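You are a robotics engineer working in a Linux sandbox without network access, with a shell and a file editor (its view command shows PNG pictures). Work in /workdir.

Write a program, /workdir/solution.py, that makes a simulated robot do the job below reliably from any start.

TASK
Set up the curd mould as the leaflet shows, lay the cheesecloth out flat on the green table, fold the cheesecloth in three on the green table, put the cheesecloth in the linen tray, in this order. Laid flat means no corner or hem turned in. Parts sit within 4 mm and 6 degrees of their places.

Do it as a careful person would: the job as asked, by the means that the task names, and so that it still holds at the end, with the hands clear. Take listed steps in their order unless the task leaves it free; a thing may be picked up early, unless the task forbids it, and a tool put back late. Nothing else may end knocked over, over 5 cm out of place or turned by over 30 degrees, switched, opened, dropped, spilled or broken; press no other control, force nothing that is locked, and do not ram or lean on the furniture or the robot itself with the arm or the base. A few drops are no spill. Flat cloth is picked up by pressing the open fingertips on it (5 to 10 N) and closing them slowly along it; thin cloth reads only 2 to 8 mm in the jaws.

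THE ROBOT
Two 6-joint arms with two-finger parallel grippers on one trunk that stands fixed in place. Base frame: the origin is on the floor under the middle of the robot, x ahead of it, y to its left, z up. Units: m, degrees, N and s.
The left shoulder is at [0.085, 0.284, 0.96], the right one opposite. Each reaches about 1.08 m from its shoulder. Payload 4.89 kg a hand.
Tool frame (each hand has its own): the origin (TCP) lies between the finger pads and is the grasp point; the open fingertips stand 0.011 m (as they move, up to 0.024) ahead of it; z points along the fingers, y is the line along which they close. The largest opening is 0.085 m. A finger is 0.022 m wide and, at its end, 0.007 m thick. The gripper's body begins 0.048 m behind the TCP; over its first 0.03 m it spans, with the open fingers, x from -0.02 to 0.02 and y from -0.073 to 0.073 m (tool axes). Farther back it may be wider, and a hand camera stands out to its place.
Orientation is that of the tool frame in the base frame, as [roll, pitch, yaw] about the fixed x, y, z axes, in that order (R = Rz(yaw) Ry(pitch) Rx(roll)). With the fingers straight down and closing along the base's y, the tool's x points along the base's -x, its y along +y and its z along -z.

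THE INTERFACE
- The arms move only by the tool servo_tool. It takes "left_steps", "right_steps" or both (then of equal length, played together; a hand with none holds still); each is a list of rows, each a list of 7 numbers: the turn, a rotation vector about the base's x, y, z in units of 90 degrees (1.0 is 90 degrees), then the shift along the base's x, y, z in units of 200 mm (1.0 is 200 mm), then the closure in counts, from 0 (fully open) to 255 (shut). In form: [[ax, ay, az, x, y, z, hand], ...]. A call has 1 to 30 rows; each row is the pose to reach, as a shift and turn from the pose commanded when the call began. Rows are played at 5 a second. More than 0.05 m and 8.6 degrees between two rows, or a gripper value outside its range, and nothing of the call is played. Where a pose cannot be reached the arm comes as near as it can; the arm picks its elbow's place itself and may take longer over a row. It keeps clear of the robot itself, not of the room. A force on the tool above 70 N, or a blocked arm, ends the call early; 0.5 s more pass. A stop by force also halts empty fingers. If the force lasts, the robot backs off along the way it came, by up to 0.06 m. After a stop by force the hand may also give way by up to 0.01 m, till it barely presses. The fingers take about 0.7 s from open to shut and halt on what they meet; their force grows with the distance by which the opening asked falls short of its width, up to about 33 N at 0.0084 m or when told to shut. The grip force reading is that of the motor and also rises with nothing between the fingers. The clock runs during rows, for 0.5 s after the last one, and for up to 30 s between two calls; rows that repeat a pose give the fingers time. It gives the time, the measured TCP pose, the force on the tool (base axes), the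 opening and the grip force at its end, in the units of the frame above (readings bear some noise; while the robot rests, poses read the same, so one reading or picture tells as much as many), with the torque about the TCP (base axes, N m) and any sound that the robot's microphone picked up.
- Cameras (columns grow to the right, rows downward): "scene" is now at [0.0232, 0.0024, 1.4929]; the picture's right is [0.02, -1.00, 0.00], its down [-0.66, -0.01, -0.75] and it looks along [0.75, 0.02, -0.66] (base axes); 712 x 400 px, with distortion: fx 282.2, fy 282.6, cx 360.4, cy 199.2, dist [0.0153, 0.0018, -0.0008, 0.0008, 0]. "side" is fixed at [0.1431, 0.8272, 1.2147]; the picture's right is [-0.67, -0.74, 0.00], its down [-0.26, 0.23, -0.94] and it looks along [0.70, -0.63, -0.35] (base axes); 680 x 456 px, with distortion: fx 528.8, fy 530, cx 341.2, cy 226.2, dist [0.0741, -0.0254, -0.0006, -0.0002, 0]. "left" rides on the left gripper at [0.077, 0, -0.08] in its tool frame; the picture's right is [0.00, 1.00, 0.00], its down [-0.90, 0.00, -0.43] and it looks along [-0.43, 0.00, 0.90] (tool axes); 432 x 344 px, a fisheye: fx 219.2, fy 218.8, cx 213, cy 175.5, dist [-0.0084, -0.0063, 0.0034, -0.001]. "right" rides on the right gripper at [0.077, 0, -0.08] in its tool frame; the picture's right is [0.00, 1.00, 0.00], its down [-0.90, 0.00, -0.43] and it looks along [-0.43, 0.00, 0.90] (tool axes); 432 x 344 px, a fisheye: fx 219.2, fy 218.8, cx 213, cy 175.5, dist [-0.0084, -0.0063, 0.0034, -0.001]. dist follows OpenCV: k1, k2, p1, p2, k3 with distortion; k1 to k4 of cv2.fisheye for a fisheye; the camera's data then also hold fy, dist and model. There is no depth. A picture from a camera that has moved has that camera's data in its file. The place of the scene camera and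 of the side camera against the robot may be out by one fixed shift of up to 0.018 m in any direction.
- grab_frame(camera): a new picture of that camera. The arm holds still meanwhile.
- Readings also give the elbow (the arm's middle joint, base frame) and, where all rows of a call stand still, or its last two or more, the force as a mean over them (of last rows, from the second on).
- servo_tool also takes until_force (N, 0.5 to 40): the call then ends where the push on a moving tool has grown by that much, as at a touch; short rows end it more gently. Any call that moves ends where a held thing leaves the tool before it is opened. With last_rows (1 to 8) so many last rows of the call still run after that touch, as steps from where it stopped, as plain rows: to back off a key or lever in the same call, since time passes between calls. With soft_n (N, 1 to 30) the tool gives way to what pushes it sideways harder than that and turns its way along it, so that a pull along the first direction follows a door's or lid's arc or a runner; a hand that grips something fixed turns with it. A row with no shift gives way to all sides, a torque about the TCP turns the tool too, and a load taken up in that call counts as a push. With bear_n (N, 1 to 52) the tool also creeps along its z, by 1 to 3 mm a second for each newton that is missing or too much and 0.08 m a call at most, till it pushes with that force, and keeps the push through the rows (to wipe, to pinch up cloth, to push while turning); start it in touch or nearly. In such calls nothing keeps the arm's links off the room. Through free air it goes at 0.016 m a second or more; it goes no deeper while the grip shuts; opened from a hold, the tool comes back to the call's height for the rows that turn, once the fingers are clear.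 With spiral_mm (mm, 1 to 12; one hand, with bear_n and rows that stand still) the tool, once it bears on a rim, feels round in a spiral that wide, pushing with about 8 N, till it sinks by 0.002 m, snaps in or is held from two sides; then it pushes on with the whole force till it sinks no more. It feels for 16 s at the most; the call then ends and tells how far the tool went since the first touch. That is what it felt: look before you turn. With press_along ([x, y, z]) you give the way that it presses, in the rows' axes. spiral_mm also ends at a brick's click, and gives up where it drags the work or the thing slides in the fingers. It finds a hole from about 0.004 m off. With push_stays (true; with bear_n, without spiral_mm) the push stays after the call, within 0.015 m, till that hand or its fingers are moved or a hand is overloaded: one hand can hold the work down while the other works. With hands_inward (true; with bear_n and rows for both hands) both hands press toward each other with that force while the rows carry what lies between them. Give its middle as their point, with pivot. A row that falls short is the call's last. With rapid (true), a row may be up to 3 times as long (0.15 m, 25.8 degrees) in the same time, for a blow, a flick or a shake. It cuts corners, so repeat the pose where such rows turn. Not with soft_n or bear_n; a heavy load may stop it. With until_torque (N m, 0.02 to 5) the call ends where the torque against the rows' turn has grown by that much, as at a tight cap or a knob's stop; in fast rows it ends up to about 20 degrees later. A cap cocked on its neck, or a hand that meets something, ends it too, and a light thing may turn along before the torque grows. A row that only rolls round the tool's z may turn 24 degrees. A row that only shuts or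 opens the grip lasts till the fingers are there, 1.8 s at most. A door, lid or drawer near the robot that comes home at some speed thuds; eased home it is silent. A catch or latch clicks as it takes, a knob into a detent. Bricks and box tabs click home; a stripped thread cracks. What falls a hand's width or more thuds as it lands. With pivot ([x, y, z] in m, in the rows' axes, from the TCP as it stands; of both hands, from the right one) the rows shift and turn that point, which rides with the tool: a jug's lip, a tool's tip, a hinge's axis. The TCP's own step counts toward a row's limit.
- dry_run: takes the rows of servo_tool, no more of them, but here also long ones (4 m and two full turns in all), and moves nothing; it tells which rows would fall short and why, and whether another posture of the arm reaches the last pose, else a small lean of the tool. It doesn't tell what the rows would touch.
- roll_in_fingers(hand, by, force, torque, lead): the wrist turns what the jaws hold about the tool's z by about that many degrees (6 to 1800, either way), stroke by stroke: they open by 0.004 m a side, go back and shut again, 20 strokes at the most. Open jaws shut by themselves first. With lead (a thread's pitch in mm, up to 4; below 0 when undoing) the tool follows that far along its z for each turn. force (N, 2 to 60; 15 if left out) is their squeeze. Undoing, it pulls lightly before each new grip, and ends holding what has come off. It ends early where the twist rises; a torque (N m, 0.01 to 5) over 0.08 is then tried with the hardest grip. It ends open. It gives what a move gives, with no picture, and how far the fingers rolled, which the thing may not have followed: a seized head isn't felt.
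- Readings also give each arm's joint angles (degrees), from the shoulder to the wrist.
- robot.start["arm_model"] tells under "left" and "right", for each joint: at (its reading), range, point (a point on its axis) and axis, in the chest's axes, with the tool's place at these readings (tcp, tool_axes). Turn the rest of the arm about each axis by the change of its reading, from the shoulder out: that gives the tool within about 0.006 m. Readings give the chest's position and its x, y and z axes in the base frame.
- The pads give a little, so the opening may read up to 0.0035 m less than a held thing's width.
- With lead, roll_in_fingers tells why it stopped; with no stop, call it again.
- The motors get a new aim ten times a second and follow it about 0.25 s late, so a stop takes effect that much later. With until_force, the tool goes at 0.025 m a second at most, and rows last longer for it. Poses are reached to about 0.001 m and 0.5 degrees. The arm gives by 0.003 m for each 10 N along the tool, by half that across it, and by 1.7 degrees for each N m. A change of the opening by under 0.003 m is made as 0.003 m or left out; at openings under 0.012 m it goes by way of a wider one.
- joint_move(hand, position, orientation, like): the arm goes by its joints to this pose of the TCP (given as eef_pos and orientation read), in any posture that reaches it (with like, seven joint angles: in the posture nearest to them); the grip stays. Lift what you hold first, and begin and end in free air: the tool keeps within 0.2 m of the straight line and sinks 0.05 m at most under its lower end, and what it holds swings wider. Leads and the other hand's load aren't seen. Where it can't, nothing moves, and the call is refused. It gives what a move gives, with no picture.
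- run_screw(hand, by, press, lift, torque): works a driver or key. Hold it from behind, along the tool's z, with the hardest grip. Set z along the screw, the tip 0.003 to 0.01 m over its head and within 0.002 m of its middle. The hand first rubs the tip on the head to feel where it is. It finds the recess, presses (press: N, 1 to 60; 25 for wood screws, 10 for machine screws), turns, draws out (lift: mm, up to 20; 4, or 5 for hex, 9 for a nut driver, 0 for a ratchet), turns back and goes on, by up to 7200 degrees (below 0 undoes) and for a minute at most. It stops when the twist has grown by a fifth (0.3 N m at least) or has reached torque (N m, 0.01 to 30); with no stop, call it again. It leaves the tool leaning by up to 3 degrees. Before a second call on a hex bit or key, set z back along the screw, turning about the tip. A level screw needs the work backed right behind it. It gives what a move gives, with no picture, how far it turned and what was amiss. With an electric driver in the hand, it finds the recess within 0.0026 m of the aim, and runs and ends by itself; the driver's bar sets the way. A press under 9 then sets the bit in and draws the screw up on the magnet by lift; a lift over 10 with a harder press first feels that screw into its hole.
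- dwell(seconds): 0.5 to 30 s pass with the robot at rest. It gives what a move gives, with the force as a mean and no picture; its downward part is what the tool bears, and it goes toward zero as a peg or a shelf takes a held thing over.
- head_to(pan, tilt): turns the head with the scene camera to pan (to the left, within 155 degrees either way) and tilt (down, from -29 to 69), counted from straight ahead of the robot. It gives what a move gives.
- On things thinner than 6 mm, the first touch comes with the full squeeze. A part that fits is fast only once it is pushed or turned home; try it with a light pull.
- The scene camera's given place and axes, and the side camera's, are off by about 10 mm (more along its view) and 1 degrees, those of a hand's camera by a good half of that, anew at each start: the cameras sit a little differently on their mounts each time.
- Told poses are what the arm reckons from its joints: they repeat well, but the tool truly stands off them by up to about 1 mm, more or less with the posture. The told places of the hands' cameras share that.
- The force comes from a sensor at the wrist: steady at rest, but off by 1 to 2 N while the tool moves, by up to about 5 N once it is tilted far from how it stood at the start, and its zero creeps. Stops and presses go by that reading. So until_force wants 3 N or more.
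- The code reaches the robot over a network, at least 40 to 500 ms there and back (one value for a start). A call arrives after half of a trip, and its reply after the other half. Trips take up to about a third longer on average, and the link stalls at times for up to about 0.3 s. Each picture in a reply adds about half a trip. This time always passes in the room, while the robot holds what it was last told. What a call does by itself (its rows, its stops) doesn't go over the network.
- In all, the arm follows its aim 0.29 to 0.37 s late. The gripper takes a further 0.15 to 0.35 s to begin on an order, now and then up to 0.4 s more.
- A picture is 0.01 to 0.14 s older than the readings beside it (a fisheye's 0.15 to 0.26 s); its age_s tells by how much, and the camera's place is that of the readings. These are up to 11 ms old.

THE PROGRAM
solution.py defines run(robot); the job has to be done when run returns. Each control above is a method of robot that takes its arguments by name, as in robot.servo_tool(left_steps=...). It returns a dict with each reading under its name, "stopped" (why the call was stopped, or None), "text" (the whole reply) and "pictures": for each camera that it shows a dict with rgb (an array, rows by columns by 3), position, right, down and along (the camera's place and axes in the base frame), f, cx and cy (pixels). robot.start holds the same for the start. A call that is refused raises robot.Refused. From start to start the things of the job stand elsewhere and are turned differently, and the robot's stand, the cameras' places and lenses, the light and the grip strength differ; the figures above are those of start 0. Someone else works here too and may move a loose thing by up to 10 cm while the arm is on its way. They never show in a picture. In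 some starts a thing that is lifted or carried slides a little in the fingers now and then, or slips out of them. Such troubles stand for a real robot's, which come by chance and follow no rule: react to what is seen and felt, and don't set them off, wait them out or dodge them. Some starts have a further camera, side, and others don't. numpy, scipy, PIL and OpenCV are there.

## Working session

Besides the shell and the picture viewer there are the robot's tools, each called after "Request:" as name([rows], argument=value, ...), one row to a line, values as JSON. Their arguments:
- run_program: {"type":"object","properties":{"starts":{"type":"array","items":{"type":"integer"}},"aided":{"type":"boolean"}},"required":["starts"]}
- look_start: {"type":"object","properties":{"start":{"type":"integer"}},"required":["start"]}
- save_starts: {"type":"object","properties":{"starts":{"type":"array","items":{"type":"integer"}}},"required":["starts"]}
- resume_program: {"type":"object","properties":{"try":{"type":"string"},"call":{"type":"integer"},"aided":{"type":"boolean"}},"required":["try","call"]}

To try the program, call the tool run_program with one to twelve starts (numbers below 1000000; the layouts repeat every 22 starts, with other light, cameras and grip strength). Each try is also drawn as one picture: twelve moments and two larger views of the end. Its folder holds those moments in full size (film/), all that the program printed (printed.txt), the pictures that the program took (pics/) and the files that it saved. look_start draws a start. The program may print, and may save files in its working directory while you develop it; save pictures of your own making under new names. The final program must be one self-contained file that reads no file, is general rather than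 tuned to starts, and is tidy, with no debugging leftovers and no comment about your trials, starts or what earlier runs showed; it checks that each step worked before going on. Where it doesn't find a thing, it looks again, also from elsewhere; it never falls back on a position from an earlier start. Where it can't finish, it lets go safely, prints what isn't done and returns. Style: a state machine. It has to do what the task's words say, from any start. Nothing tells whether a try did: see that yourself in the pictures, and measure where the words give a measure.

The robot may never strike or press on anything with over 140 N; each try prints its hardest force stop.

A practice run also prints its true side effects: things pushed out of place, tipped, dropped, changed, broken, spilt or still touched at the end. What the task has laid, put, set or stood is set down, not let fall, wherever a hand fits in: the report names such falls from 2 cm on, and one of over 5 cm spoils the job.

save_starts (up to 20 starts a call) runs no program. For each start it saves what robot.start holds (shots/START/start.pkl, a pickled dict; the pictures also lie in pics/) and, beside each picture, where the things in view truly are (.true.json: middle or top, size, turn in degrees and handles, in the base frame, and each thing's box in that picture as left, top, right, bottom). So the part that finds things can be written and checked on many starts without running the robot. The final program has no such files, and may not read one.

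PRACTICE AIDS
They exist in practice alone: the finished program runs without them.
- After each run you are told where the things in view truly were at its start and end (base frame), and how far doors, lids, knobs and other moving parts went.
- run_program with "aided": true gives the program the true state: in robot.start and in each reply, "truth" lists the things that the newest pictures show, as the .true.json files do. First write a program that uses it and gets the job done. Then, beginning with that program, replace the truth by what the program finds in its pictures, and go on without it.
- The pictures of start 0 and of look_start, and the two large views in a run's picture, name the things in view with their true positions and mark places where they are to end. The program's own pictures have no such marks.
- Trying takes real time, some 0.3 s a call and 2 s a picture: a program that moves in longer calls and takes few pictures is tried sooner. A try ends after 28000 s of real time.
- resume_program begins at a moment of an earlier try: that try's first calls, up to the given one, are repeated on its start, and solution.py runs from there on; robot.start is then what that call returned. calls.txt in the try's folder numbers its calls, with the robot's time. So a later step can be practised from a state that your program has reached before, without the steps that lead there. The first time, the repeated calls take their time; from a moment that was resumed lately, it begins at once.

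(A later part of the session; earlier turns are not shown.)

```bash
cd /workdir; cat dev/src/a0_head.py dev/src/d1_cloth.py dev/hooks.py dev/x12.py
```

```text
import collections
import contextlib
import itertools
import re

import cv2
import numpy as np
from scipy import ndimage
from scipy.optimize import least_squares
from scipy.spatial.transform import Rotation as Rot


def unit(vector):
    vector = np.asarray(vector, float)
    return vector / (np.linalg.norm(vector, axis=-1, keepdims=True) + 1e-12)


def size(vector):
    return np.linalg.norm(vector, axis=-1)


def heading(degrees):
    """The level unit vector at this angle from x."""
    return np.stack([np.cos(np.radians(degrees)), np.sin(np.radians(degrees))], -1)


def bearing(vector):
    return np.degrees(np.arctan2(vector[1], vector[0]))


def left_of(vector):
    return np.stack([-vector[..., 1], vector[..., 0]], -1)


def wrap(degrees, period=360):
    return (degrees + period / 2) % period - period / 2


# ---------------------------------------------------------------- the cloth in a picture

CLOTH = 0.316                            # the cheesecloth's side
MARGIN = (0.031, 0.049)                  # the first blue line runs this far inside a hem


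class Vertex:
    """A point that juts out of the cloth's outline, with how much it looks like one of the cloth's own corners."""

    def __init__(self, xy, arms, likeness, height=0.0):
        self.xy, self.arms, self.likeness, self.height = xy, arms, likeness, height
        self.inward = unit(arms[0] + arms[1])
        self.angle = np.degrees(np.arccos(np.clip(arms[0] @ arms[1], -1, 1)))


class Sight:
    """The cloth as one view shows it, drawn on a chart at the table's level."""

    def __init__(self, view, chart, hidden):
        self.view, self.chart = view, chart
        colours, self.seen = view.sample(chart.points)
        colours = cv2.GaussianBlur(colours, (0, 0), 0.8)
        red, green, blue = np.moveaxis(colours, -1, 0)
        hue = not_table(colours)
        self.bare = self.seen & ((np.abs(hue) < 0.13) | (hue > 0.56)) & (blue / green < GREEN[2] + 0.1)
        pale = self.seen & ~hidden & ((blue - GREEN[2] * green) / (green + 15) > 0.085) & (red < 1.2 * green)
        pale = ndimage.binary_opening(ndimage.binary_closing(pale, iterations=2), iterations=2)
        labels, count = ndimage.label(pale)
        areas = np.bincount(labels.ravel(), minlength=2)[1:] * chart.step ** 2
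        self.mask = ndimage.binary_fill_holes(labels == 1 + np.argmax(areas)) if count else pale
        self.area = self.mask.sum() * chart.step ** 2
        self.blueness = (blue - red) / (blue + red)
        self.outline = np.zeros((0, 2))
        self.vertices = []
        if self.area > 0.002:
            self.blueness -= np.percentile(self.blueness[self.mask], 35)
            self.outline = self.trace()
            self.vertices = self.find_vertices()

    def trace(self):
        """The outline, a point every millimetre."""
        contours = cv2.findContours(self.mask.astype(np.uint8), cv2.RETR_EXTERNAL, cv2.CHAIN_APPROX_NONE)[0]
        points = ndimage.gaussian_filter1d(self.chart.place(max(contours, key=len)[:, 0]), 1.2, axis=0, mode='wrap')
        length = np.r_[0, np.cumsum(size(np.diff(points, axis=0)))]
        return np.stack([np.interp(np.arange(0, length[-1], 0.001), length, points[:, k]) for k in (0, 1)], -1)

    def find_vertices(self):
        points = self.outline
        back, ahead = np.roll(points, 16, axis=0) - points, np.roll(points, -16, axis=0) - points
        sharpness = np.sum(unit(back) * unit(ahead), axis=1)
        sharpness[self.chart.read(self.mask, points + 0.006 * unit(unit(back) + unit(ahead))) < 0.5] = -1
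        peaks = (sharpness == ndimage.maximum_filter1d(sharpness, 25, mode='wrap')) & (sharpness > -0.8)
        return [self.vertex(index) for index in np.flatnonzero(peaks) if self.shows(points[index])]

    def shows(self, xy):
        return self.chart.read(self.seen, xy + 0.015 * heading(np.arange(0, 360, 45))).min() > 0.5

    def raised(self, xy, heights):
        """Where what shows at xy on the chart truly is, if it stands so high over the table."""
        return xy + np.outer(heights, self.view.place[:2] - xy) / (self.view.place[2] - self.chart.z)

    def vertex(self, index):
        tip, arms, middles, bends = self.outline[index], [], [], []
        for way in (-1, 1):
            side = self.outline.take(index + way * np.arange(5, 27), axis=0, mode='wrap')
            arm = np.linalg.svd(side - side.mean(axis=0))[2][0]
            arms.append(arm * np.sign(arm @ (side.mean(axis=0) - tip)))
            middles.append(side.mean(axis=0))
            bends.append(np.std(side @ left_of(arm)))
        vertex = Vertex(tip, arms, 0.0)
        if 60 < vertex.angle < 120:
            reach = np.linalg.solve(np.transpose([arms[0], -arms[1]]), middles[1] - middles[0])
            meet = middles[0] + reach[0] * arms[0]
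            shape = (np.exp(-((vertex.angle - 90) / 20) ** 2) * np.exp(-(max(bends) / 0.0014) ** 2)
                     * np.exp(-(max(size(meet - tip) - 0.0035, 0) / 0.003) ** 2))
            lines = [self.line_inside(meet, a, b) for a, b in (arms, arms[::-1])]
            vertex = Vertex(meet if size(meet - tip) < 0.007 else tip, arms,
                            shape * self.plain(meet, arms) * (0.15 + 0.3 * sum(lines) + 0.25 * min(lines)))
        return vertex

    def line_inside(self, tip, hem, across):
        """How clearly (0 to 1) a blue line runs beside a hem at the cloth's margin."""
        depths = np.arange(0.022, 0.058, 0.001)
        places = tip + depths[:, None, None] * across + np.arange(0.005, 0.026, 0.002)[None, :, None] * hem
        profile = np.mean((self.chart.read(self.blueness, places) * self.chart.read(self.mask, places)), axis=1)
        ridge = profile[7:-7] - np.maximum(profile[:-14], profile[14:])
        return float(np.clip(ridge[(depths[7:-7] > MARGIN[0]) & (depths[7:-7] < MARGIN[1])].max() / 0.05, 0, 1))

    def plain(self, tip, arms):
        """How free of blue (0 to 1) the square between a corner and its first lines is."""
        steps = np.arange(0.004, 0.027, 0.002)
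        places = tip + steps[:, None, None] * arms[0] + steps[None, :, None] * arms[1]
        return float(np.clip(1.5 - np.percentile(self.chart.read(self.blueness, places), 93) / 0.04, 0, 1))


class Cloth:
    """The cloth as several views show it together: its footprint, and its vertices with their heights."""

    def __init__(self, sights):
        self.sights, self.chart = sights, sights[0].chart
        shown, denied = (np.any(layers, axis=0) for layers in
                         zip(*((sight.mask, sight.bare & ~sight.mask) for sight in sights)))
        self.mask = shown & ~denied
        self.area = self.mask.sum() * self.chart.step ** 2
        self.share = self.area / CLOTH ** 2
        self.found = self.area > 0.002
        if self.found:
            self.points = self.chart.xy[self.mask]
            self.middle = self.points.mean(axis=0)
            self.box = cv2.boxPoints(cv2.minAreaRect(self.points.astype(np.float32))).astype(float)
            self.sides = size(self.box - np.roll(self.box, 1, axis=0))[:2]
            self.vertices = self.merge_vertices()

    def merge_vertices(self):
        heights = np.arange(0, 0.05, 0.002)
        left = sorted(((vertex, sight, sight.raised(vertex.xy, heights)) for sight in self.sights
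                       for vertex in sight.vertices), key=lambda entry: (-round(entry[0].likeness, 1), entry[0].angle))
        merged = []
        while left:
            vertex, sight, ray = left.pop(0)
            misses = np.array([np.min([size(entry[2] - ray) for entry in left if entry[1] is other]
                                      + [np.full(len(heights), 0.008)], axis=0) for other in self.sights])
            k = np.argmin(misses.sum(axis=0) + 0.04 * heights)
            same = [(vertex, sight, ray)] + [entry for entry in left if size(entry[2][k] - ray[k]) < 0.008]
            left = [entry for entry in left if size(entry[2][k] - ray[k]) >= 0.008]
            best = sorted([entry[0].likeness for entry in same] + [0.0])[-2:]
            if all(size(ray[k] - other.xy) > 0.015 for other in merged):
                merged.append(Vertex(np.mean([entry[2][k] for entry in same], axis=0), vertex.arms, np.mean(best), heights[k]))
        return merged

    def corners(self):
        """Its outermost points toward the corners of the box round it, in their order."""
        depths = self.points @ unit(unit(self.box - np.roll(self.box, 1, 0)) + unit(self.box - np.roll(self.box, -1, 0))).T
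        tips = [self.points[depth > depth.max() - 0.003].mean(axis=0) for depth in depths.T]
        return [Vertex(tip, [unit(tips[i - 1] - tip), unit(tips[i - 3] - tip)],
                       max([vertex.likeness for vertex in self.vertices if size(vertex.xy - tip) < 0.012], default=0.0))
                for i, tip in enumerate(tips)]

    def hem(self, far):
        """The two corners of its near or far side, by the hand on whose side they lie."""
        corners = sorted(self.corners(), key=lambda corner: corner.xy[0], reverse=far)[:2]
        return dict(zip(HANDS, sorted(corners, key=lambda corner: -corner.xy[1])))

    def hems(self):
        """Its four sides, each as its corners by the hand that can bring them round to the front or the back."""
        corners = self.corners()
        for ends in zip(corners, corners[1:] + corners[:1]):
            inward = unit(self.middle - (ends[0].xy + ends[1].xy) / 2)
            leftward = left_of(inward) * (1 if inward[0] > -0.4 else -1)
            yield dict(zip(HANDS, sorted(ends, key=lambda corner: -corner.xy @ leftward)))

    def frame(self):
        """The middle of the box round it, the box's axis that points most ahead, and its length and width."""
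        sides = sorted(self.box[1:3] - self.box[:2], key=lambda side: -abs(unit(side)[0]))
        return self.box.mean(axis=0), unit(sides[0]) * np.sign(sides[0][0]), *size(np.array(sides))

    def is_sheet(self, share):
        """Whether it is four-sided and shows at least this share of its square."""
        return self.share > share and self.area > 0.72 * self.sides.prod()

    def flaw(self, corner):
        """Above 0 where a corner is turned in: it falls short of its place, or its tip is blunt."""
        outward = unit(corner.xy - self.middle)
        depths = self.points @ outward
        breadth = np.ptp(self.points[depths > depths.max() - 0.008] @ left_of(outward))
        return max(0.641 * CLOTH - size(corner.xy - self.middle), (breadth - 0.039) / 4)

    def lies_flat(self, slack=0.0):
        """Whether it covers its whole square, with no corner turned in."""
        return self.share > 0.96 - slack and max(map(self.flaw, self.corners())) < slack

    def lies_folded(self, fill):
        """Whether it is a strip a third as wide as it is long, which fills this share of the box round it."""
        return (0.28 < self.sides.min() / CLOTH < 0.405 and abs(self.sides.max() - CLOTH) < 0.035
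                and 0.27 < self.share < 0.39 and self.area > fill * self.sides.prod())

# ======== development hooks
import os, time, pickle, json, traceback
np.set_printoptions(precision=3, suppress=True, linewidth=200)
_LOG = open('log.txt', 'w'); _T0 = time.time(); _N = [0]; START = int(os.getcwd().split('start')[-1])
def note(*a): print(*a, file=_LOG, flush=True)
_TRUTH = {}
def _truth(o):
    for t in o.get('truth', []): _TRUTH[t['name']] = t
class _Robot:
    def __init__(s, r): s._r = r; s.start = r.start; s.Refused = r.Refused; _truth(r.start)
    def __getattr__(s, name):
        f = getattr(s._r, name)
        def call(**k):
            o = f(**k); _N[0] += 1; _truth(o)
            if name == 'servo_tool':
                hs = [h for h in HANDS if h + '_steps' in k]
                note('#%d t=%.0f r=%.0f' % (_N[0], o['time_s'], time.time() - _T0), 'n%d' % len(k[hs[0] + '_steps']), ','.join(x for x in k if 'steps' not in x and x != 'press_along'),
                     *['%s %s F%s w%.4f g%.0f' % (h[0].upper(), o[h + '_eef_pos'], o[h + '_wrist_force'], o[h + '_width'], o[h + '_grip_force']) for h in hs], o['stopped'] or '', *[v for x, v in o.items() if 'out of reach' in x])
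            elif name == 'grab_frame':
                fn = sorted(f for f in os.listdir('pics') if f.endswith('png'))[-1] if os.path.isdir('pics') else ''
                _PICS.append(fn)
            return o
        return call
_PICS = []
_NAMES = {'board': 'draining board', 'mould': 'white curd mould', 'follower': 'wooden follower', 'tray': 'linen tray'}
def _err(th):
    t = _TRUTH.get(_NAMES[th.kind])
    if not t: return '%s %s seen %.2f' % (th.kind, th.foot, th.seen)
    c = th.placed([0, 0, TOPS[th.kind] / 2])
    return '%s err %s tilt %.1f/%s seen %.2f' % (th.kind, np.round((c - t['centre']) * 1000, 1), th.tilt, t.get('tilt'), th.seen)
def _wrap(cls, name, after=None, before=None):
    f = getattr(cls, name)
    def g(s, *a, **k):
        if before: before(s, *a, **k)
        r = f(s, *a, **k)
        if after: after(s, r, *a, **k)
        return r
    setattr(cls, name, g)
_wrap(Room, 'refit', lambda s, r, *a: note('   refit', _PICS[-1], _err(r)))
_wrap(Room, 'find', lambda s, r, *a: note('   found', _PICS[-1], _err(r)))
_wrap(Room, 'find_propped', lambda s, r, *a: (_SUM.append('propped'), note('   propped', _PICS[-1], _err(r))))
_wrap(Room, 'calibrate', lambda s, r, k: note('   calib', _err(s.things[k]), np.degrees(s.mounts[WATCHER[k]][:3]), s.mounts[WATCHER[k]][3:] * 1000, s.level))
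_wrap(Room, 'measure_table', lambda s, r, *a: note('   table', s.edge, s.end, s.lane(), [(x.xy - x.half) for x in s.leaflet[::3]]))
_LOOKS = []; _SUM = []
def _vs(v):
    t = _LOOKS[-1]['truth'] if _LOOKS else None; k = ''
    if t:
        d = size(np.array(t['own_corners'])[:, :2] - v.xy)
        k = ''.join('c%d' % i for i in np.flatnonzero(d < 0.025))
    return '%s(%.2f,%.2f h%.0f a%.0f l%.2f)' % (k, *v.xy, v.height * 1000, v.angle, v.likeness)
def _look(s, c, stations, y, z):
    if not c.found: note('   NOTHING'); return
    t = _TRUTH.get('cheesecloth'); n = len(c.sights)
    _LOOKS.append(dict(pics=_PICS[-n:], truth=t, call=_N[0], y=float(y), z=float(z), room={k: v for k, v in vars(s).items() if k != 'arms'}))
    note('   LOOK', len(_LOOKS) - 1, _PICS[-n], 'area %.2f' % (c.area / CLOTH ** 2), c.sides, 'fill %.2f' % (c.area / c.sides.prod()), 'flat', c.lies_flat(), np.int32([1000 * size(q.xy - c.middle) for q in c.corners()]), 'folded', c.lies_folded(0.86), t and (t['lies_open'], t['top_z'], t['own_corners']), *[_vs(v) for v in c.vertices if v.likeness > 0.1])
    _SUM.append('%d' % round(100 * c.share) + (''.join('fn'[int(q.inward[0] > 0)] + '%d' % (1000 * c.flaw(q)) for q in c.corners() if c.flaw(q) > 0) if c.share > 0.9 else '') + ('(%dx%d)' % tuple(sorted(c.sides * 1000)) if _SUM and _SUM[-1] in ('F', 'S') else ''))
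    pickle.dump(_plain(_LOOKS), open('looks.pkl', 'wb'))
def _plain(x):
    if isinstance(x, Thing): return ('Thing', x.kind, x.foot.tolist(), x.turn.as_rotvec().tolist())
    if isinstance(x, Solid): return ('Solid', x.xy.tolist(), float(x.top), x.half.tolist())
    if isinstance(x, dict): return {k: _plain(v) for k, v in x.items()}
    if isinstance(x, list): return [_plain(v) for v in x]
    if isinstance(x, np.ndarray): return ('array', x.tolist())
    if isinstance(x, np.generic): return x.item()
    return x
def _unplain(x):
    if isinstance(x, tuple) and x[0] == 'Thing': return Thing(x[1], x[2], Rot.from_rotvec(x[3]))
    if isinstance(x, tuple) and x[0] == 'Solid': return Solid(*x[1:])
    if isinstance(x, tuple) and x[0] == 'array': return np.array(x[1])
    if isinstance(x, dict): return {k: _unplain(v) for k, v in x.items()}
    if isinstance(x, list): return [_unplain(v) for v in x]
    return x
_wrap(Room, 'look_from', _look)
def _pinched(s, r, pinches, **k):
    note('   PINCH', r, *['%s %s yaw %.0f lean %.0f %s' % (h, p.pose.tip[:2], p.pose.yaw, size(p.pose.lean), _vs(p.vertex) if p.vertex else '') for h, p in pinches.items()])
    _SUM.append('[' + ' '.join((_vs(p.vertex).split('(')[0] or 'x' if p.vertex else '') + ('+' if h in r else '-') for h, p in pinches.items()) + ']')
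    if _LOOKS: _LOOKS[-1]['pinch'] = [[h, p.pose.tip[:2].tolist(), p.inward.tolist(), h in r] for h, p in pinches.items()]; pickle.dump(_plain(_LOOKS), open('looks.pkl', 'wb'))
_wrap(Handler, 'pinch', _pinched)
_wrap(Handler, 'spread', lambda s, r, yaws, lay: (note('   SPREAD', r, lay), _SUM.append({'away': 'E', 'near': 'N', 'over': 'O'}[lay] if r else 'fail')))
_wrap(Handler, 'slide', lambda s, r, *a: _SUM.append('>'))
_wrap(Handler, 'fold', lambda s, r, c: _SUM.append('F'))
_wrap(Handler, 'lay_in_tray', lambda s, r, *a: _SUM.append('S'))
_wrap(Job, 'recover', before=lambda s: _SUM.append('!'))
_wrap(Handler, 'trail', lambda s, r, h: _SUM.append('T'))
_wrap(Fitter, 'take', lambda s, r, t: _SUM.append(t.kind[0] + ('+' if r else '-')))
_wrap(Fitter, 'set_into', lambda s, r, k: _SUM.append('in' if r else 'NOTIN'))
for _s in [n for n, f in vars(Job).items() if callable(f) and n not in ('__init__', 'run')]:
    _wrap(Job, _s, before=lambda s, *a, _s=_s: note('==', _s))
CAP = 5400
for _s in ('check_cloth', 'check_mould', 'choose_move'):
    def _capped(s, _f=getattr(Job, _s)):
        if time.time() - _T0 > CAP: _SUM.append('TIMECAP'); return 'finish'
        return _f(s)
    setattr(Job, _s, _capped)
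RESUME = None
def dev_job(robot):
    job = Job(_Robot(robot))
    if RESUME:
        vars(job.room).update(_unplain(RESUME['room'])); _N[0] = RESUME['call']
    return job
def main(job):
    if RESUME: job.mould_set = job.seated = True
    job.run('check_cloth' if RESUME else 'survey')
def run(robot):
    job = dev_job(robot)
    try: main(job)
    except Exception as e:
        note(traceback.format_exc()); _SUM.append('EXC ' + repr(e)[:80])
    note('SUM', *_SUM); print(*_SUM, '| done', job.done, 'real %.0f' % (time.time() - _T0))
CAP = 800
Job.fold = lambda job: 'finish'
_pinches = Handler.pinches; _ps = Handler.plan_spread
def plan_spread(self, cloth):
    self.cloth = cloth; self.small = False
    self.par = (self.random.uniform(0.034, 0.044), self.random.uniform(-0.006, 0.006))
    return _ps(self, cloth)
def pinches(self, hand, vertex):
    c = self.cloth
    small = c.share > 0.86 and c.flaw(vertex) > 0.002
    for p in _pinches(self, hand, vertex):
        if small:
            self.small = True
            mid = vertex.xy + self.par[1] * p.inward
            p = Pinch(p.pose.but(tip=[*mid, p.pose.tip[2]], opening=self.par[0]), p.inward, p.vertex)
        yield p
def hem_merit(self, cloth, ends):
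    left, right = ends.values()
    far = (left.inward + right.inward)[0] < -0.5
    merit = min(size(left.xy - right.xy), 0.3) + 0.02 * (left.likeness + right.likeness - far)
    return merit + 0.1 * (cloth.share > 0.86) * sum(cloth.flaw(c) > 0.002 for c in (left, right)) + self.random.uniform(0, 0.03)
Handler.pinches, Handler.plan_spread, Handler.hem_merit = pinches, plan_spread, hem_merit
_go = Arms.go
def go(self, *legs, **o):
    if o.get('until_force') == 3 and _J[0].handler.small: o['until_force'] = 8; _SUM.append('tug%d,%d' % tuple(1000 * x for x in _J[0].handler.par))
    return _go(self, *legs, **o)
Arms.go = go; _J = []; _main = main
def main(job): _J.append(job); _main(job)
```

```bash
cd /workdir; cat dev/src/c1_arms.py dev/src/e1_room.py
```

```text
# ---------------------------------------------------------------- arms

HANDS = ('left', 'right')
SIDE = {'left': 1, 'right': -1}
OTHER = {'left': 'right', 'right': 'left'}
TIP = 0.0237                             # the shut fingertips stand this far ahead of the TCP
OPEN, SHUT = 0.085, -0.01
FINGERS_DOWN = Rot.from_euler('xyz', [180, 0, 180], degrees=True)
PRESS, STROKE = (dict(bear_n=force, press_along=[0, 0, -1]) for force in (7, 4))


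class Blocked(Exception):
    """An arm didn't get where it was sent."""


class Slipped(Blocked):
    """A hand lost what it held."""


class Pose:
    """A hand's pose: where its shut fingertips are, its yaw (0: closing along y, camera toward the robot),
    the level direction in which the fingers lean (its length in degrees), and the opening."""

    def __init__(self, tip, yaw=0.0, lean=(0.0, 0.0), opening=OPEN):
        self.tip, self.yaw, self.lean, self.opening = np.array(tip, float), yaw, np.array(lean, float), opening
        self.turn = (Rot.from_rotvec([self.lean[1], -self.lean[0], 0], degrees=True)
                     * Rot.from_euler('z', yaw, degrees=True) * FINGERS_DOWN)
        self.along = self.turn.apply([0, 0, 1])
        self.tcp = self.tip - TIP * self.along

    @staticmethod
    def of(tcp, turn, opening, near_yaw):
        along = turn.apply([0, 0, 1])
        lean = unit(along[:2]) * np.degrees(np.arccos(min(-along[2], 1.0)))
        yaw = np.degrees((Pose(tcp, 0, lean).turn.inv() * turn).as_rotvec()[2])
        return Pose(tcp + TIP * along, near_yaw + wrap(-yaw - near_yaw), lean, opening)

    def but(self, **changes):
        return Pose(**{**dict(tip=self.tip, yaw=self.yaw, lean=self.lean, opening=self.opening), **changes})

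    def shifted(self, xy=(0, 0), z=0.0):
        return self.but(tip=self.tip + [*xy, z])

    def at_height(self, z):
        return self.but(tip=[*self.tip[:2], z])

    def toward(self, other, share):
        return Pose(*(a + (b - a) * share for a, b in ((self.tip, other.tip), (self.yaw, other.yaw),
                                                       (self.lean, other.lean), (self.opening, other.opening))))

    def balls(self):
        """The hand as balls: their middles and radii. The first four are the fingers."""
        half = max(self.opening, 0) / 2
        balls = np.array([[0, half + 0.003, 0.012, 0.011], [0, -half - 0.003, 0.012, 0.011],
                          [0, half + 0.013, -0.02, 0.015], [0, -half - 0.013, -0.02, 0.015],
                          [0, 0.053, -0.063, 0.022], [0, -0.053, -0.063, 0.022], [0.08, 0, -0.095, 0.028],
                          [0, 0, -0.1, 0.045], [0, 0, -0.16, 0.05], [0, 0, -0.22, 0.055]])
        return self.tcp + self.turn.apply(balls[:, :3]), balls[:, 3]


def shoulder(hand):
    """Where the arm's first two axes cross."""
    return np.array([0.06, 0.42 * SIDE[hand], 0.96])


def wrist_joints(hand, pose):
    """Where the three wrist joints are, from the hand inward, and the bearing of the plane in which the arm bends."""
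    last = pose.tcp - 0.242 * pose.along
    out = last - shoulder(hand)
    plane = bearing(out) + SIDE[hand] * np.degrees(np.arcsin(min(0.134 / size(out[:2]), 1.0)))
    across = np.r_[heading(plane + 90), 0]
    middle = last - 0.1 * unit(np.cross(pose.along, across))
    return last, middle, middle - across * (out @ across), plane


def within_reach(hand, pose, stretch=0.8):
    """Whether the elbow stays bent and the last joint off its stops."""
    _, _, first, plane = wrist_joints(hand, pose)
    return size(first - shoulder(hand)) < stretch and abs(pose.yaw - plane) < 160


def reaching(hand, pose, level=False, stretch=0.8):
    """The pose with the least lean that the arm reaches, or None. With level, the fingertips stay equally high."""
    outward = unit((pose.tip - shoulder(hand))[:2])
    way = heading(pose.yaw) * np.sign(heading(pose.yaw) @ outward) if level else outward
    for lean in range(0, 27 if level else 66, 2):
        leaned = pose.but(lean=pose.lean + way * lean)
        if within_reach(hand, leaned, stretch):
            return leaned
    return None


def arm_balls(hand, pose):
    """The hand, the wrist and the forearm as balls."""
    last, middle, first, plane = wrist_joints(hand, pose)
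    back = shoulder(hand) - first
    upward = np.cross(np.r_[heading(plane + 90), 0], unit(back))
    elbow = first + 0.48 * back + upward * np.sqrt(max(0.408 ** 2 - (size(back) / 2) ** 2, 0))
    chain = [last, last - 0.03 * pose.along, (last + middle) / 2, middle, middle + 0.3 * (middle - last),
             *np.linspace(middle, first, 3)[1:], *np.linspace(first, elbow, 8)[1:]]
    middles, radii = pose.balls()
    return np.r_[middles, chain], np.r_[radii, np.full(len(chain), 0.055)]


def gap_between(poses):
    """The least gap between the two arms."""
    (a, radius_a), (b, radius_b) = (arm_balls(hand, poses[hand]) for hand in HANDS)
    return (size(a[:, None] - b) - radius_a[:, None] - radius_b).min()


def gap_along(legs):
    """The least gap between the two arms on their way through these poses."""
    return min(gap_between({hand: a[hand].toward(b[hand], share) for hand in HANDS})
               for a, b in zip(legs, legs[1:]) for share in (0.2, 0.4, 0.6, 0.8, 1))


def kept_apart(poses, level=False):
    """The poses, with the hands leaning away from each other as far as the arms need and reach; or None."""
    leaned = dict(poses)
    for _ in range(13):
        if gap_between(leaned) > 0.014:
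            return leaned
        for hand, pose in leaned.items():
            way = unit((poses[OTHER[hand]].tip - pose.tip)[:2])
            way = heading(pose.yaw) * np.sign(heading(pose.yaw) @ way) if level else way
            if within_reach(hand, further := pose.but(lean=pose.lean + 2 * way)):
                leaned[hand] = further
    return None


class Solid:
    """An upright block with rounded corners that the hands keep off."""

    def __init__(self, xy, top, half=(0.0, 0.0), yaw=0.0, radius=0.0):
        self.xy, self.top, self.half, self.yaw, self.radius = np.array(xy), top, np.array(half), yaw, radius

    def beside(self, xy):
        """How far places lie outside its footprint."""
        local = np.abs((np.asarray(xy) - self.xy) @ heading(np.array([self.yaw, self.yaw + 90])).T) - self.half
        return size(np.maximum(local, 0)) + np.minimum(local.max(axis=-1), 0) - self.radius

    def distance(self, points):
        beyond = np.stack([self.beside(points[:, :2]), points[:, 2] - self.top], -1)
        return size(np.maximum(beyond, 0)) + np.minimum(beyond.max(axis=-1), 0)


def room_for(pose, solids, level):
    """The least gap between the hand and the solids, or between its body and the table."""
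    middles, radii = pose.balls()
    return min([(solid.distance(middles) - radii).min() for solid in solids] + [(middles[:, 2] - radii)[4:].min() - level])


class Arms:
    """Moves the hands through poses and keeps the newest readings."""

    def __init__(self, robot):
        self.robot, self.reading = robot, robot.start
        self.tints = {hand: [] for hand in HANDS}
        self.yaws = {hand: 0.0 for hand in HANDS}
        self.openings = {hand: SHUT if self.width(hand) < 0.013 else self.width(hand) for hand in HANDS}

    def width(self, hand):
        return self.reading[hand + '_width']

    def holds(self, hand):
        return self.openings[hand] < 0 and self.width(hand) > 0.001

    def force(self, hand):
        return np.array(self.reading[hand + '_wrist_force'])

    def pose(self, hand):
        turn = Rot.from_euler('xyz', self.reading[hand + '_orientation'], degrees=True)
        return Pose.of(np.array(self.reading[hand + '_eef_pos']), turn, self.openings[hand], self.yaws[hand])

    def picture(self, hand):
        picture = self.robot.grab_frame(camera=hand)['pictures'][hand]
        self.tints[hand].append(table_tint(picture['rgb']))
        return {**picture, 'rgb': balanced(picture['rgb'], np.median(self.tints[hand], axis=0)), 'shut': self.width(hand) < 0.04}

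    def go(self, *legs, **options):
        """Play legs, each a dict of poses by hand, with 'step' (m a row) and 'rows' (at least) if wanted.
        A hand leans where it wouldn't reach otherwise.
        Returns whether a touch asked for by until_force ended it."""
        hands = [hand for hand in HANDS if any(hand in leg for leg in legs)]
        path = [{hand: self.pose(hand) for hand in hands}]
        for leg in legs:
            aims = {hand: leg.get(hand, path[-1][hand]) for hand in hands}
            ends = {hand: (path[-1][hand], reaching(hand, aim, stretch=0.808) or aim) for hand, aim in aims.items()}
            rows = max(leg.get('rows', 1), *(int(np.ceil(max(
                max(size(b.tip - a.tip), size(b.tcp - a.tcp)) / leg.get('step', 0.044),
                np.hypot(b.yaw - a.yaw, size(b.lean - a.lean)) / 7.5))) for a, b in ends.values()))
            path += [{hand: a.toward(b, (i + 1) / rows) for hand, (a, b) in ends.items()} for i in range(rows)]
        for first in range(1, len(path), 30):
            holding = [hand for hand in hands if self.holds(hand)]
            stopped, missed = self.play(path[first:first + 30], options)
            if 'left the tool' in stopped:
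                if any(self.width(hand) <= 0.001 for hand in holding):
                    raise Slipped(stopped)
                row = re.search(r'row (\d+)', stopped)
                return self.go(*path[min(first + (int(row[1]) if row else 29), len(path) - 1):], **options)
            if stopped and 'until_force' in options:
                return True
            if stopped or missed > 0.015:
                raise Blocked(stopped or 'out of reach')
        return False

    def play(self, path, options):
        """Play rows of poses. Returns why they were stopped, if they were, and how far the hands fell short."""
        steps = {}
        for hand in path[0]:
            now = self.pose(hand)
            steps[hand + '_steps'] = [
                [*map(float, (row[hand].turn * now.turn.inv()).as_rotvec(degrees=True) / 90),
                 *map(float, (row[hand].tcp - now.tcp) / 0.2),
                 float(np.interp(row[hand].opening, [SHUT, 0.005, 0.036, 0.0675, OPEN], [255, 217, 148, 54, 0]))]
                for row in path]
        self.reading = self.robot.servo_tool(**steps, **options)
        stopped, missed = self.reading['stopped'] or '', 0.0
        for hand, aim in path[-1].items():
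            cut_short = stopped and abs(aim.opening - self.openings[hand]) > 0.005
            self.yaws[hand], self.openings[hand] = aim.yaw, self.width(hand) if cut_short else aim.opening
            off = self.pose(hand).tip - aim.tip
            missed = max(missed, size(off[:2] if 'bear_n' in options else off))
        return stopped, missed

    def stay(self, hands, rows, **options):
        return self.go({**{hand: self.pose(hand) for hand in hands}, 'rows': rows}, **options)

# ---------------------------------------------------------------- the table and what stands on it

USUAL_LEVEL = 0.74                       # only to aim the first look; the table's height is then felt
LOOKOUTS = {'left': [(0.80, 0.30), (0.72, 0.42), (0.76, 0.10), (0.86, 0.40)],
            'right': [(0.80, -0.27), (0.74, -0.45), (0.74, -0.05), (0.84, -0.35)]}
TOPS = {'board': 0.026, 'mould': 0.058, 'follower': 0.045, 'tray': 0.03}
TRAY_INSIDE, TRAY_FLOOR = np.array([0.192, 0.097]), 0.006     # half its inner length and width; its floor's height
PARTS = ('mould', 'follower')
WATCHER = {'board': 'left', 'mould': 'left', 'follower': 'left', 'tray': 'right'}


class Missing(Exception):
    """Something can't be found or reached."""


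class Room:
    """What is known of the table and the things on it, and the looks that find them."""

    def __init__(self, arms):
        self.arms = arms
        self.level = USUAL_LEVEL
        self.mounts = {hand: np.zeros(6) for hand in HANDS}
        self.things = {}
        self.leaflet = []
        self.edge = self.end = None      # x of the table's near edge, y of its left end

    def view(self, hand):
        return View(self.arms.picture(hand), self.mounts[hand])

    def hover(self, hand, xy, height, yaw=0.0):
        """A pose with open fingers over a place, leaning as far as reach and the wall at the table's end ask."""
        lean = 0.0 if self.end is None else np.clip(200 * (xy[1] - self.end + 0.17), 0, 30)
        pose = reaching(hand, Pose([*xy, self.level + height], yaw, (0, lean)))
        if pose is None:
            raise Missing('a place is out of reach')
        return pose

    def rest(self, hand):
        return Pose([0.56, 0.4 * SIDE[hand], self.level + 0.28])

    def route(self, poses, height=0.14):
        """The legs to poses by way of free air: straight, or along x and y in turn where the arms would meet."""
        starts, ends = ({hand: pose.at_height(max(pose.tip[2], self.level + height)) for hand, pose in both.items()}
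                        for both in ({hand: self.arms.pose(hand) for hand in poses}, poses))
        if len(poses) == 1:
            return [starts, ends, poses]
        bends = [{hand: pose.but(tip=np.where(kept, starts[hand].tip, pose.tip)) for hand, pose in ends.items()}
                 for kept in ([0, 0, 0], [0, 1, 0], [1, 0, 0])]
        return max(([starts, bend, ends, poses] for bend in bends), key=lambda legs: min(gap_along(legs), 0.02))

    def travel(self, poses, height=0.14):
        self.arms.go(*self.route(poses, height))

    def feel_level(self):
        """Touch a bare spot of the table to learn its height."""
        self.travel({hand: self.hover(hand, LOOKOUTS[hand][0], 0.31) for hand in HANDS})
        chart = Chart(0.5, 0.9, -0.6, 0.1, self.level, 0.005)
        bare = ndimage.distance_transform_edt(np.pad(ndimage.binary_closing(
            colour_layers(self.view('right'), chart)[0], iterations=2), 1))[1:-1, 1:-1] * chart.step
        if bare.max() < 0.05:
            raise Missing('no bare spot on the table')
        above = self.hover('right', chart.xy[np.unravel_index(np.argmax(bare), bare.shape)], 0.07).but(opening=SHUT)
        self.travel({'right': above})
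        if not self.arms.go({'right': above.shifted(z=-0.14), 'step': 0.005}, until_force=4):
            raise Missing('the table')
        self.arms.stay(['right'], 3, bear_n=4, press_along=[0, 0, -1])
        self.level = self.arms.pose('right').tip[2]
        self.arms.go({'right': above})

    def pictures_round(self, hand, xy, height, ahead):
        """Pictures of a place from three sides."""
        pictures = []
        for yaw in (-85, 0, 85):
            self.travel({hand: self.hover(hand, xy + ahead * heading(yaw), height, yaw)}, height)
            pictures.append(self.arms.picture(hand))
        return pictures

    def calibrate(self, kind):
        """Find a thing from above, then learn the camera's place on the hand by looking at it from three sides."""
        hand = WATCHER[kind]
        height, ahead = (0.12, 0.025) if kind == 'board' else (0.24, 0.0)
        for lookout in LOOKOUTS[hand]:
            self.travel({hand: self.hover(hand, lookout, 0.31)})
            overview = self.arms.picture(hand)
            for guess in guesses(kind, View(overview), self.level, count=1):
                pictures = [overview, *self.pictures_round(hand, guess.xy, height, ahead)]
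                thing, error = fit_outline(guess, pictures, np.zeros(6), calibrate=True)
                if thing.seen > 0.45:
                    self.things[kind], self.mounts[hand] = thing, error
                    return View(overview, error)
        raise Missing('the ' + kind)

    def measure_table(self, view):
        """The table's near edge and left end, and where the leaflet stands."""
        chart = Chart(0.4, 1.15, view.place[1] - 0.45, view.place[1] + 0.6, self.level, 0.003)
        table, _, white, _ = colour_layers(view, chart)
        table = ndimage.binary_opening(table, iterations=2)
        self.edge = float(np.median(chart.xy[np.argmax(table, axis=0), 0, 0][table.any(axis=0)]))
        self.end = float(np.percentile(chart.xy[table][:, 1], 99.8))
        for mould in guesses('mould', view, self.level):
            white &= ~self.covered(view, chart, [mould], 0.012)
        labels = ndimage.label(ndimage.binary_opening(white, iterations=1))[0]
        for label in range(1, labels.max() + 1):
            points = chart.xy[labels == label]
            front = np.percentile(points[:, 0], 1)
            foot = points[points[:, 0] < front + 0.025, 1]
            if np.ptp(foot) > 0.12 and front > self.things['board'].xy[0] and foot.max() > self.things['board'].xy[1]:
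                self.leaflet += [Solid([front + 0.1 + back, foot.min() + 0.25], self.level + top, (0.1, 0.25))
                                 for back, top in ((0.0, 0.09), (0.03, 0.18), (0.06, 0.27))]

    def covered(self, view, chart, things, margin):
        """The part of a chart that things hide from a view."""
        hidden = np.zeros(chart.xy.shape[:2], np.uint8)
        for thing in things:
            flat = view.on_level(thing.placed(SHAPES[thing.kind]), chart.z)[:, :2]
            cv2.fillConvexPoly(hidden, cv2.convexHull(np.int32((flat - chart.origin)[:, ::-1] / chart.step)), 1)
        return ndimage.distance_transform_edt(1 - hidden) * chart.step < margin if things else hidden > 0

    def refit(self, thing, picture, play=STANDING):
        return fit_outline(thing, [picture], self.mounts[WATCHER[thing.kind]], play)[0]

    def find(self, kind):
        """Look for a thing on the table: where it was, then from the lookouts, and last from close above it."""
        hand = WATCHER[kind]
        height, ahead = (0.26, 0.0) if kind == 'tray' else (0.13, 0.035)
        lookouts = list(LOOKOUTS[hand])
        thing = self.things.pop(kind, None)
        for _ in range(8):
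            if thing is None and not lookouts:
                break
            self.travel({hand: self.hover(hand, lookouts.pop(0), 0.31) if thing is None
                         else self.hover(hand, thing.xy + [ahead, 0], height)}, 0.13)
            was, thing = thing, spot(kind, self.arms.picture(hand), self.mounts[hand], self.level)
            if was is not None and thing is not None and size(thing.xy - was.xy) < 0.03:
                if kind in PARTS and min(solid.beside(thing.xy) for solid in self.solids(PARTS)) < 0.035:
                    break
                self.things[kind] = thing
                return thing
        if kind in PARTS:
            return self.find_propped(kind)
        raise Missing('the ' + kind)

    def find_propped(self, kind):
        """Look from several sides for a part that lies on or against the board."""
        board, mount = self.things['board'], self.mounts['left']
        self.travel({'left': self.hover('left', board.xy + [0.03, 0], 0.24)})
        guess = guess_propped(kind, self.view('left'), board, self.leaflet)
        pictures = [{**picture, 'propped': True} for picture in self.pictures_round('left', guess.xy, 0.15, 0.03)]
        outward = unit(guess.xy - board.xy)
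        tips = [guess.moved(np.r_[shift * outward, rise, tilt * left_of(outward), 0])
                for shift, rise, tilt in ((0, 0, 0), (0, 0.01, 0), (-0.008, 0, 0.3), (0, 0.02, 0.6))]
        thing = max((fit_outline(tip, pictures, mount, FREE)[0] for tip in tips), key=lambda fit: fit.seen)
        if thing.seen < 0.45 or thing.tilt > 50:
            raise Missing('the ' + kind)
        self.things[kind] = thing
        return thing

    def free_spot(self, kind):
        """The place on the table, left of the lane, with room for a part that is nearest to where it was."""
        places = Chart(self.edge + 0.07, self.edge + 0.33, self.lane()[1] + 0.05, self.end - 0.08, self.level, 0.01).xy.reshape(-1, 2)
        gaps = np.min([solid.beside(places) for solid in self.solids([kind])], axis=0)
        return np.r_[places[np.argmax(10 * np.minimum(gaps, 0.065) - size(places - self.things[kind].xy))], self.level]

    def solids(self, without=()):
        """What the hands have to keep off."""
        solids = list(self.leaflet)
        for kind, thing in self.things.items():
            if kind in without:
                continue
            top, half = thing.foot[2] + TOPS[kind], SHAPES[kind][:, :2].max(axis=0)
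            if kind == 'follower':
                solids += [Solid(thing.xy, top, radius=0.013), Solid(thing.xy, thing.foot[2] + 0.013, radius=half[0])]
            elif kind == 'tray':
                solids += [Solid(thing.placed([*(side * way * (half + TRAY_INSIDE) / 2), 0])[:2], top,
                                 np.where(way, (half - TRAY_INSIDE) / 2, half), thing.yaw)
                           for way in np.eye(2) for side in (-1, 1)]
            else:
                solids.append(Solid(thing.xy, top, radius=half[0]) if kind == 'mould' else Solid(thing.xy, top, half, thing.yaw))
        return solids

    def inside_tray(self, xy):
        """How far places lie within the tray's rim."""
        tray = self.things['tray']
        return -Solid(tray.xy, 0.0, TRAY_INSIDE, tray.yaw).beside(xy)

    def floor(self, xy):
        return self.level + TRAY_FLOOR * (self.inside_tray(xy) > 0)

    def on_free_table(self, cloth):
        """Whether the cloth stays behind the table's edge and off the things on it."""
        return (cloth.points[:, 0].min() > self.edge + 0.008 and self.inside_tray(cloth.middle) < 0
                and min(solid.beside(cloth.points).min() for solid in self.solids()) > 0)

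    def allows(self, hand, pose, without=()):
        return pose is not None and within_reach(hand, pose) and room_for(pose, self.solids(without), self.level) > 0.004

    def toward(self, hand, start, aim):
        """The pose farthest along the way from start to aim that things leave room for."""
        way = [start.toward(aim, share) for share in np.linspace(0, 1, 21)[1:]]
        return [start, *itertools.takewhile(lambda pose: room_for(pose, self.solids(), self.level) > 0.002, way)][-1]

    def lane(self):
        """The y of the right and left bounds of the free stretch of table between the tray and the board."""
        tray, board = (self.things[kind].placed(SHAPES[kind])[:, 1] for kind in ('tray', 'board'))
        return tray.max(), board.min()

    def sight(self, hand, chart):
        view = self.view(hand)
        hidden = self.covered(view, chart, [self.things[kind] for kind in ('mould',) if kind in self.things], 0.006)
        for solid in self.leaflet[:1]:
            hidden |= solid.beside(chart.xy) < 0.012
        hidden |= (chart.xy[..., 0] < self.edge - 0.002) | (chart.xy[..., 1] < self.things['tray'].xy[1] - 0.14)
        return Sight(view, chart, hidden)

    def look_from(self, stations, y, z):
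        """The cloth as the hands see it from stations (a place for each hand, and a height), charted round y."""
        chart = Chart(self.edge - 0.03, self.edge + 0.55, y - 0.36, y + 0.36, z + 0.001, 0.00125)
        sights = []
        for places, height in stations:
            self.travel({hand: self.hover(hand, xy, height) for hand, xy in places.items()})
            sights += [self.sight(hand, chart) for hand in places]
        return Cloth(sights)

    def look_along(self, y):
        """Look at the table with both hands, from its far and from its near part."""
        return self.look_from([({hand: [self.edge + ahead, y + 0.11 * SIDE[hand]] for hand in HANDS}, height)
                               for ahead, height in ((0.31, 0.17), (0.13, 0.17), (0.2, 0.29))], y, self.level)

    def look_in_tray(self):
        self.travel({'left': self.rest('left')})
        tray = self.things['tray']
        cloth = self.look_from([({'right': tray.xy + offset}, height) for offset, height in
                                (([0.1, 0.04], 0.18), ([-0.08, -0.04], 0.18), ([0, 0], 0.29))],
                               tray.xy[1], self.level + TRAY_FLOOR)
        if (again := self.refit(tray, cloth.sights[-1].view.picture)).seen > 0.6:
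            self.things['tray'] = again
        return cloth

    def look_at_cloth(self):
        """Look for the cloth in the lane, then in the tray, then round the board."""
        cloth = self.look_along(np.mean(self.lane()))
        if not cloth.found or self.inside_tray(cloth.middle) > 0:
            cloth = self.look_in_tray()
        if not cloth.found:
            cloth = self.look_along(self.lane()[1])
        if not cloth.found:
            raise Missing('the cheesecloth')
        return cloth
```

```bash
cd /workdir; grep -l rapid dev/*.py dev/src_v*/*; grep -n rapid dev/x*.py dev/e*.py | head -20; ls runs | tail -30; cat dev/ed.py dev/x11.py
```

```text
040_start100
040_start103
040_start107
040_start80
040_start88
040_start89
040_start90
040_start91
040_start95
040_start98
041_start308
041_start309
041_start310
041_start311
041_start312
041_start313
041_start314
041_start315
041_start316
041_start317
041_start318
041_start319
042_start314
043_start319
044_start319
045_start319
046_start314
047_start319
048_start314
049_start319
def sub(f,a,b,n=1):
    s=open('/workdir/dev/src/'+f).read(); assert s.count(a)>=1,(f,a); open('/workdir/dev/src/'+f,'w').write(s.replace(a,b,n))
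def cut(f,a,b,new):
    s=open('/workdir/dev/src/'+f).read(); i=s.index(a); j=s.index(b,i) if b else len(s); open('/workdir/dev/src/'+f,'w').write(s[:i]+new+s[j:])
CAP = 1000
Job.fold = lambda job: 'finish'
```

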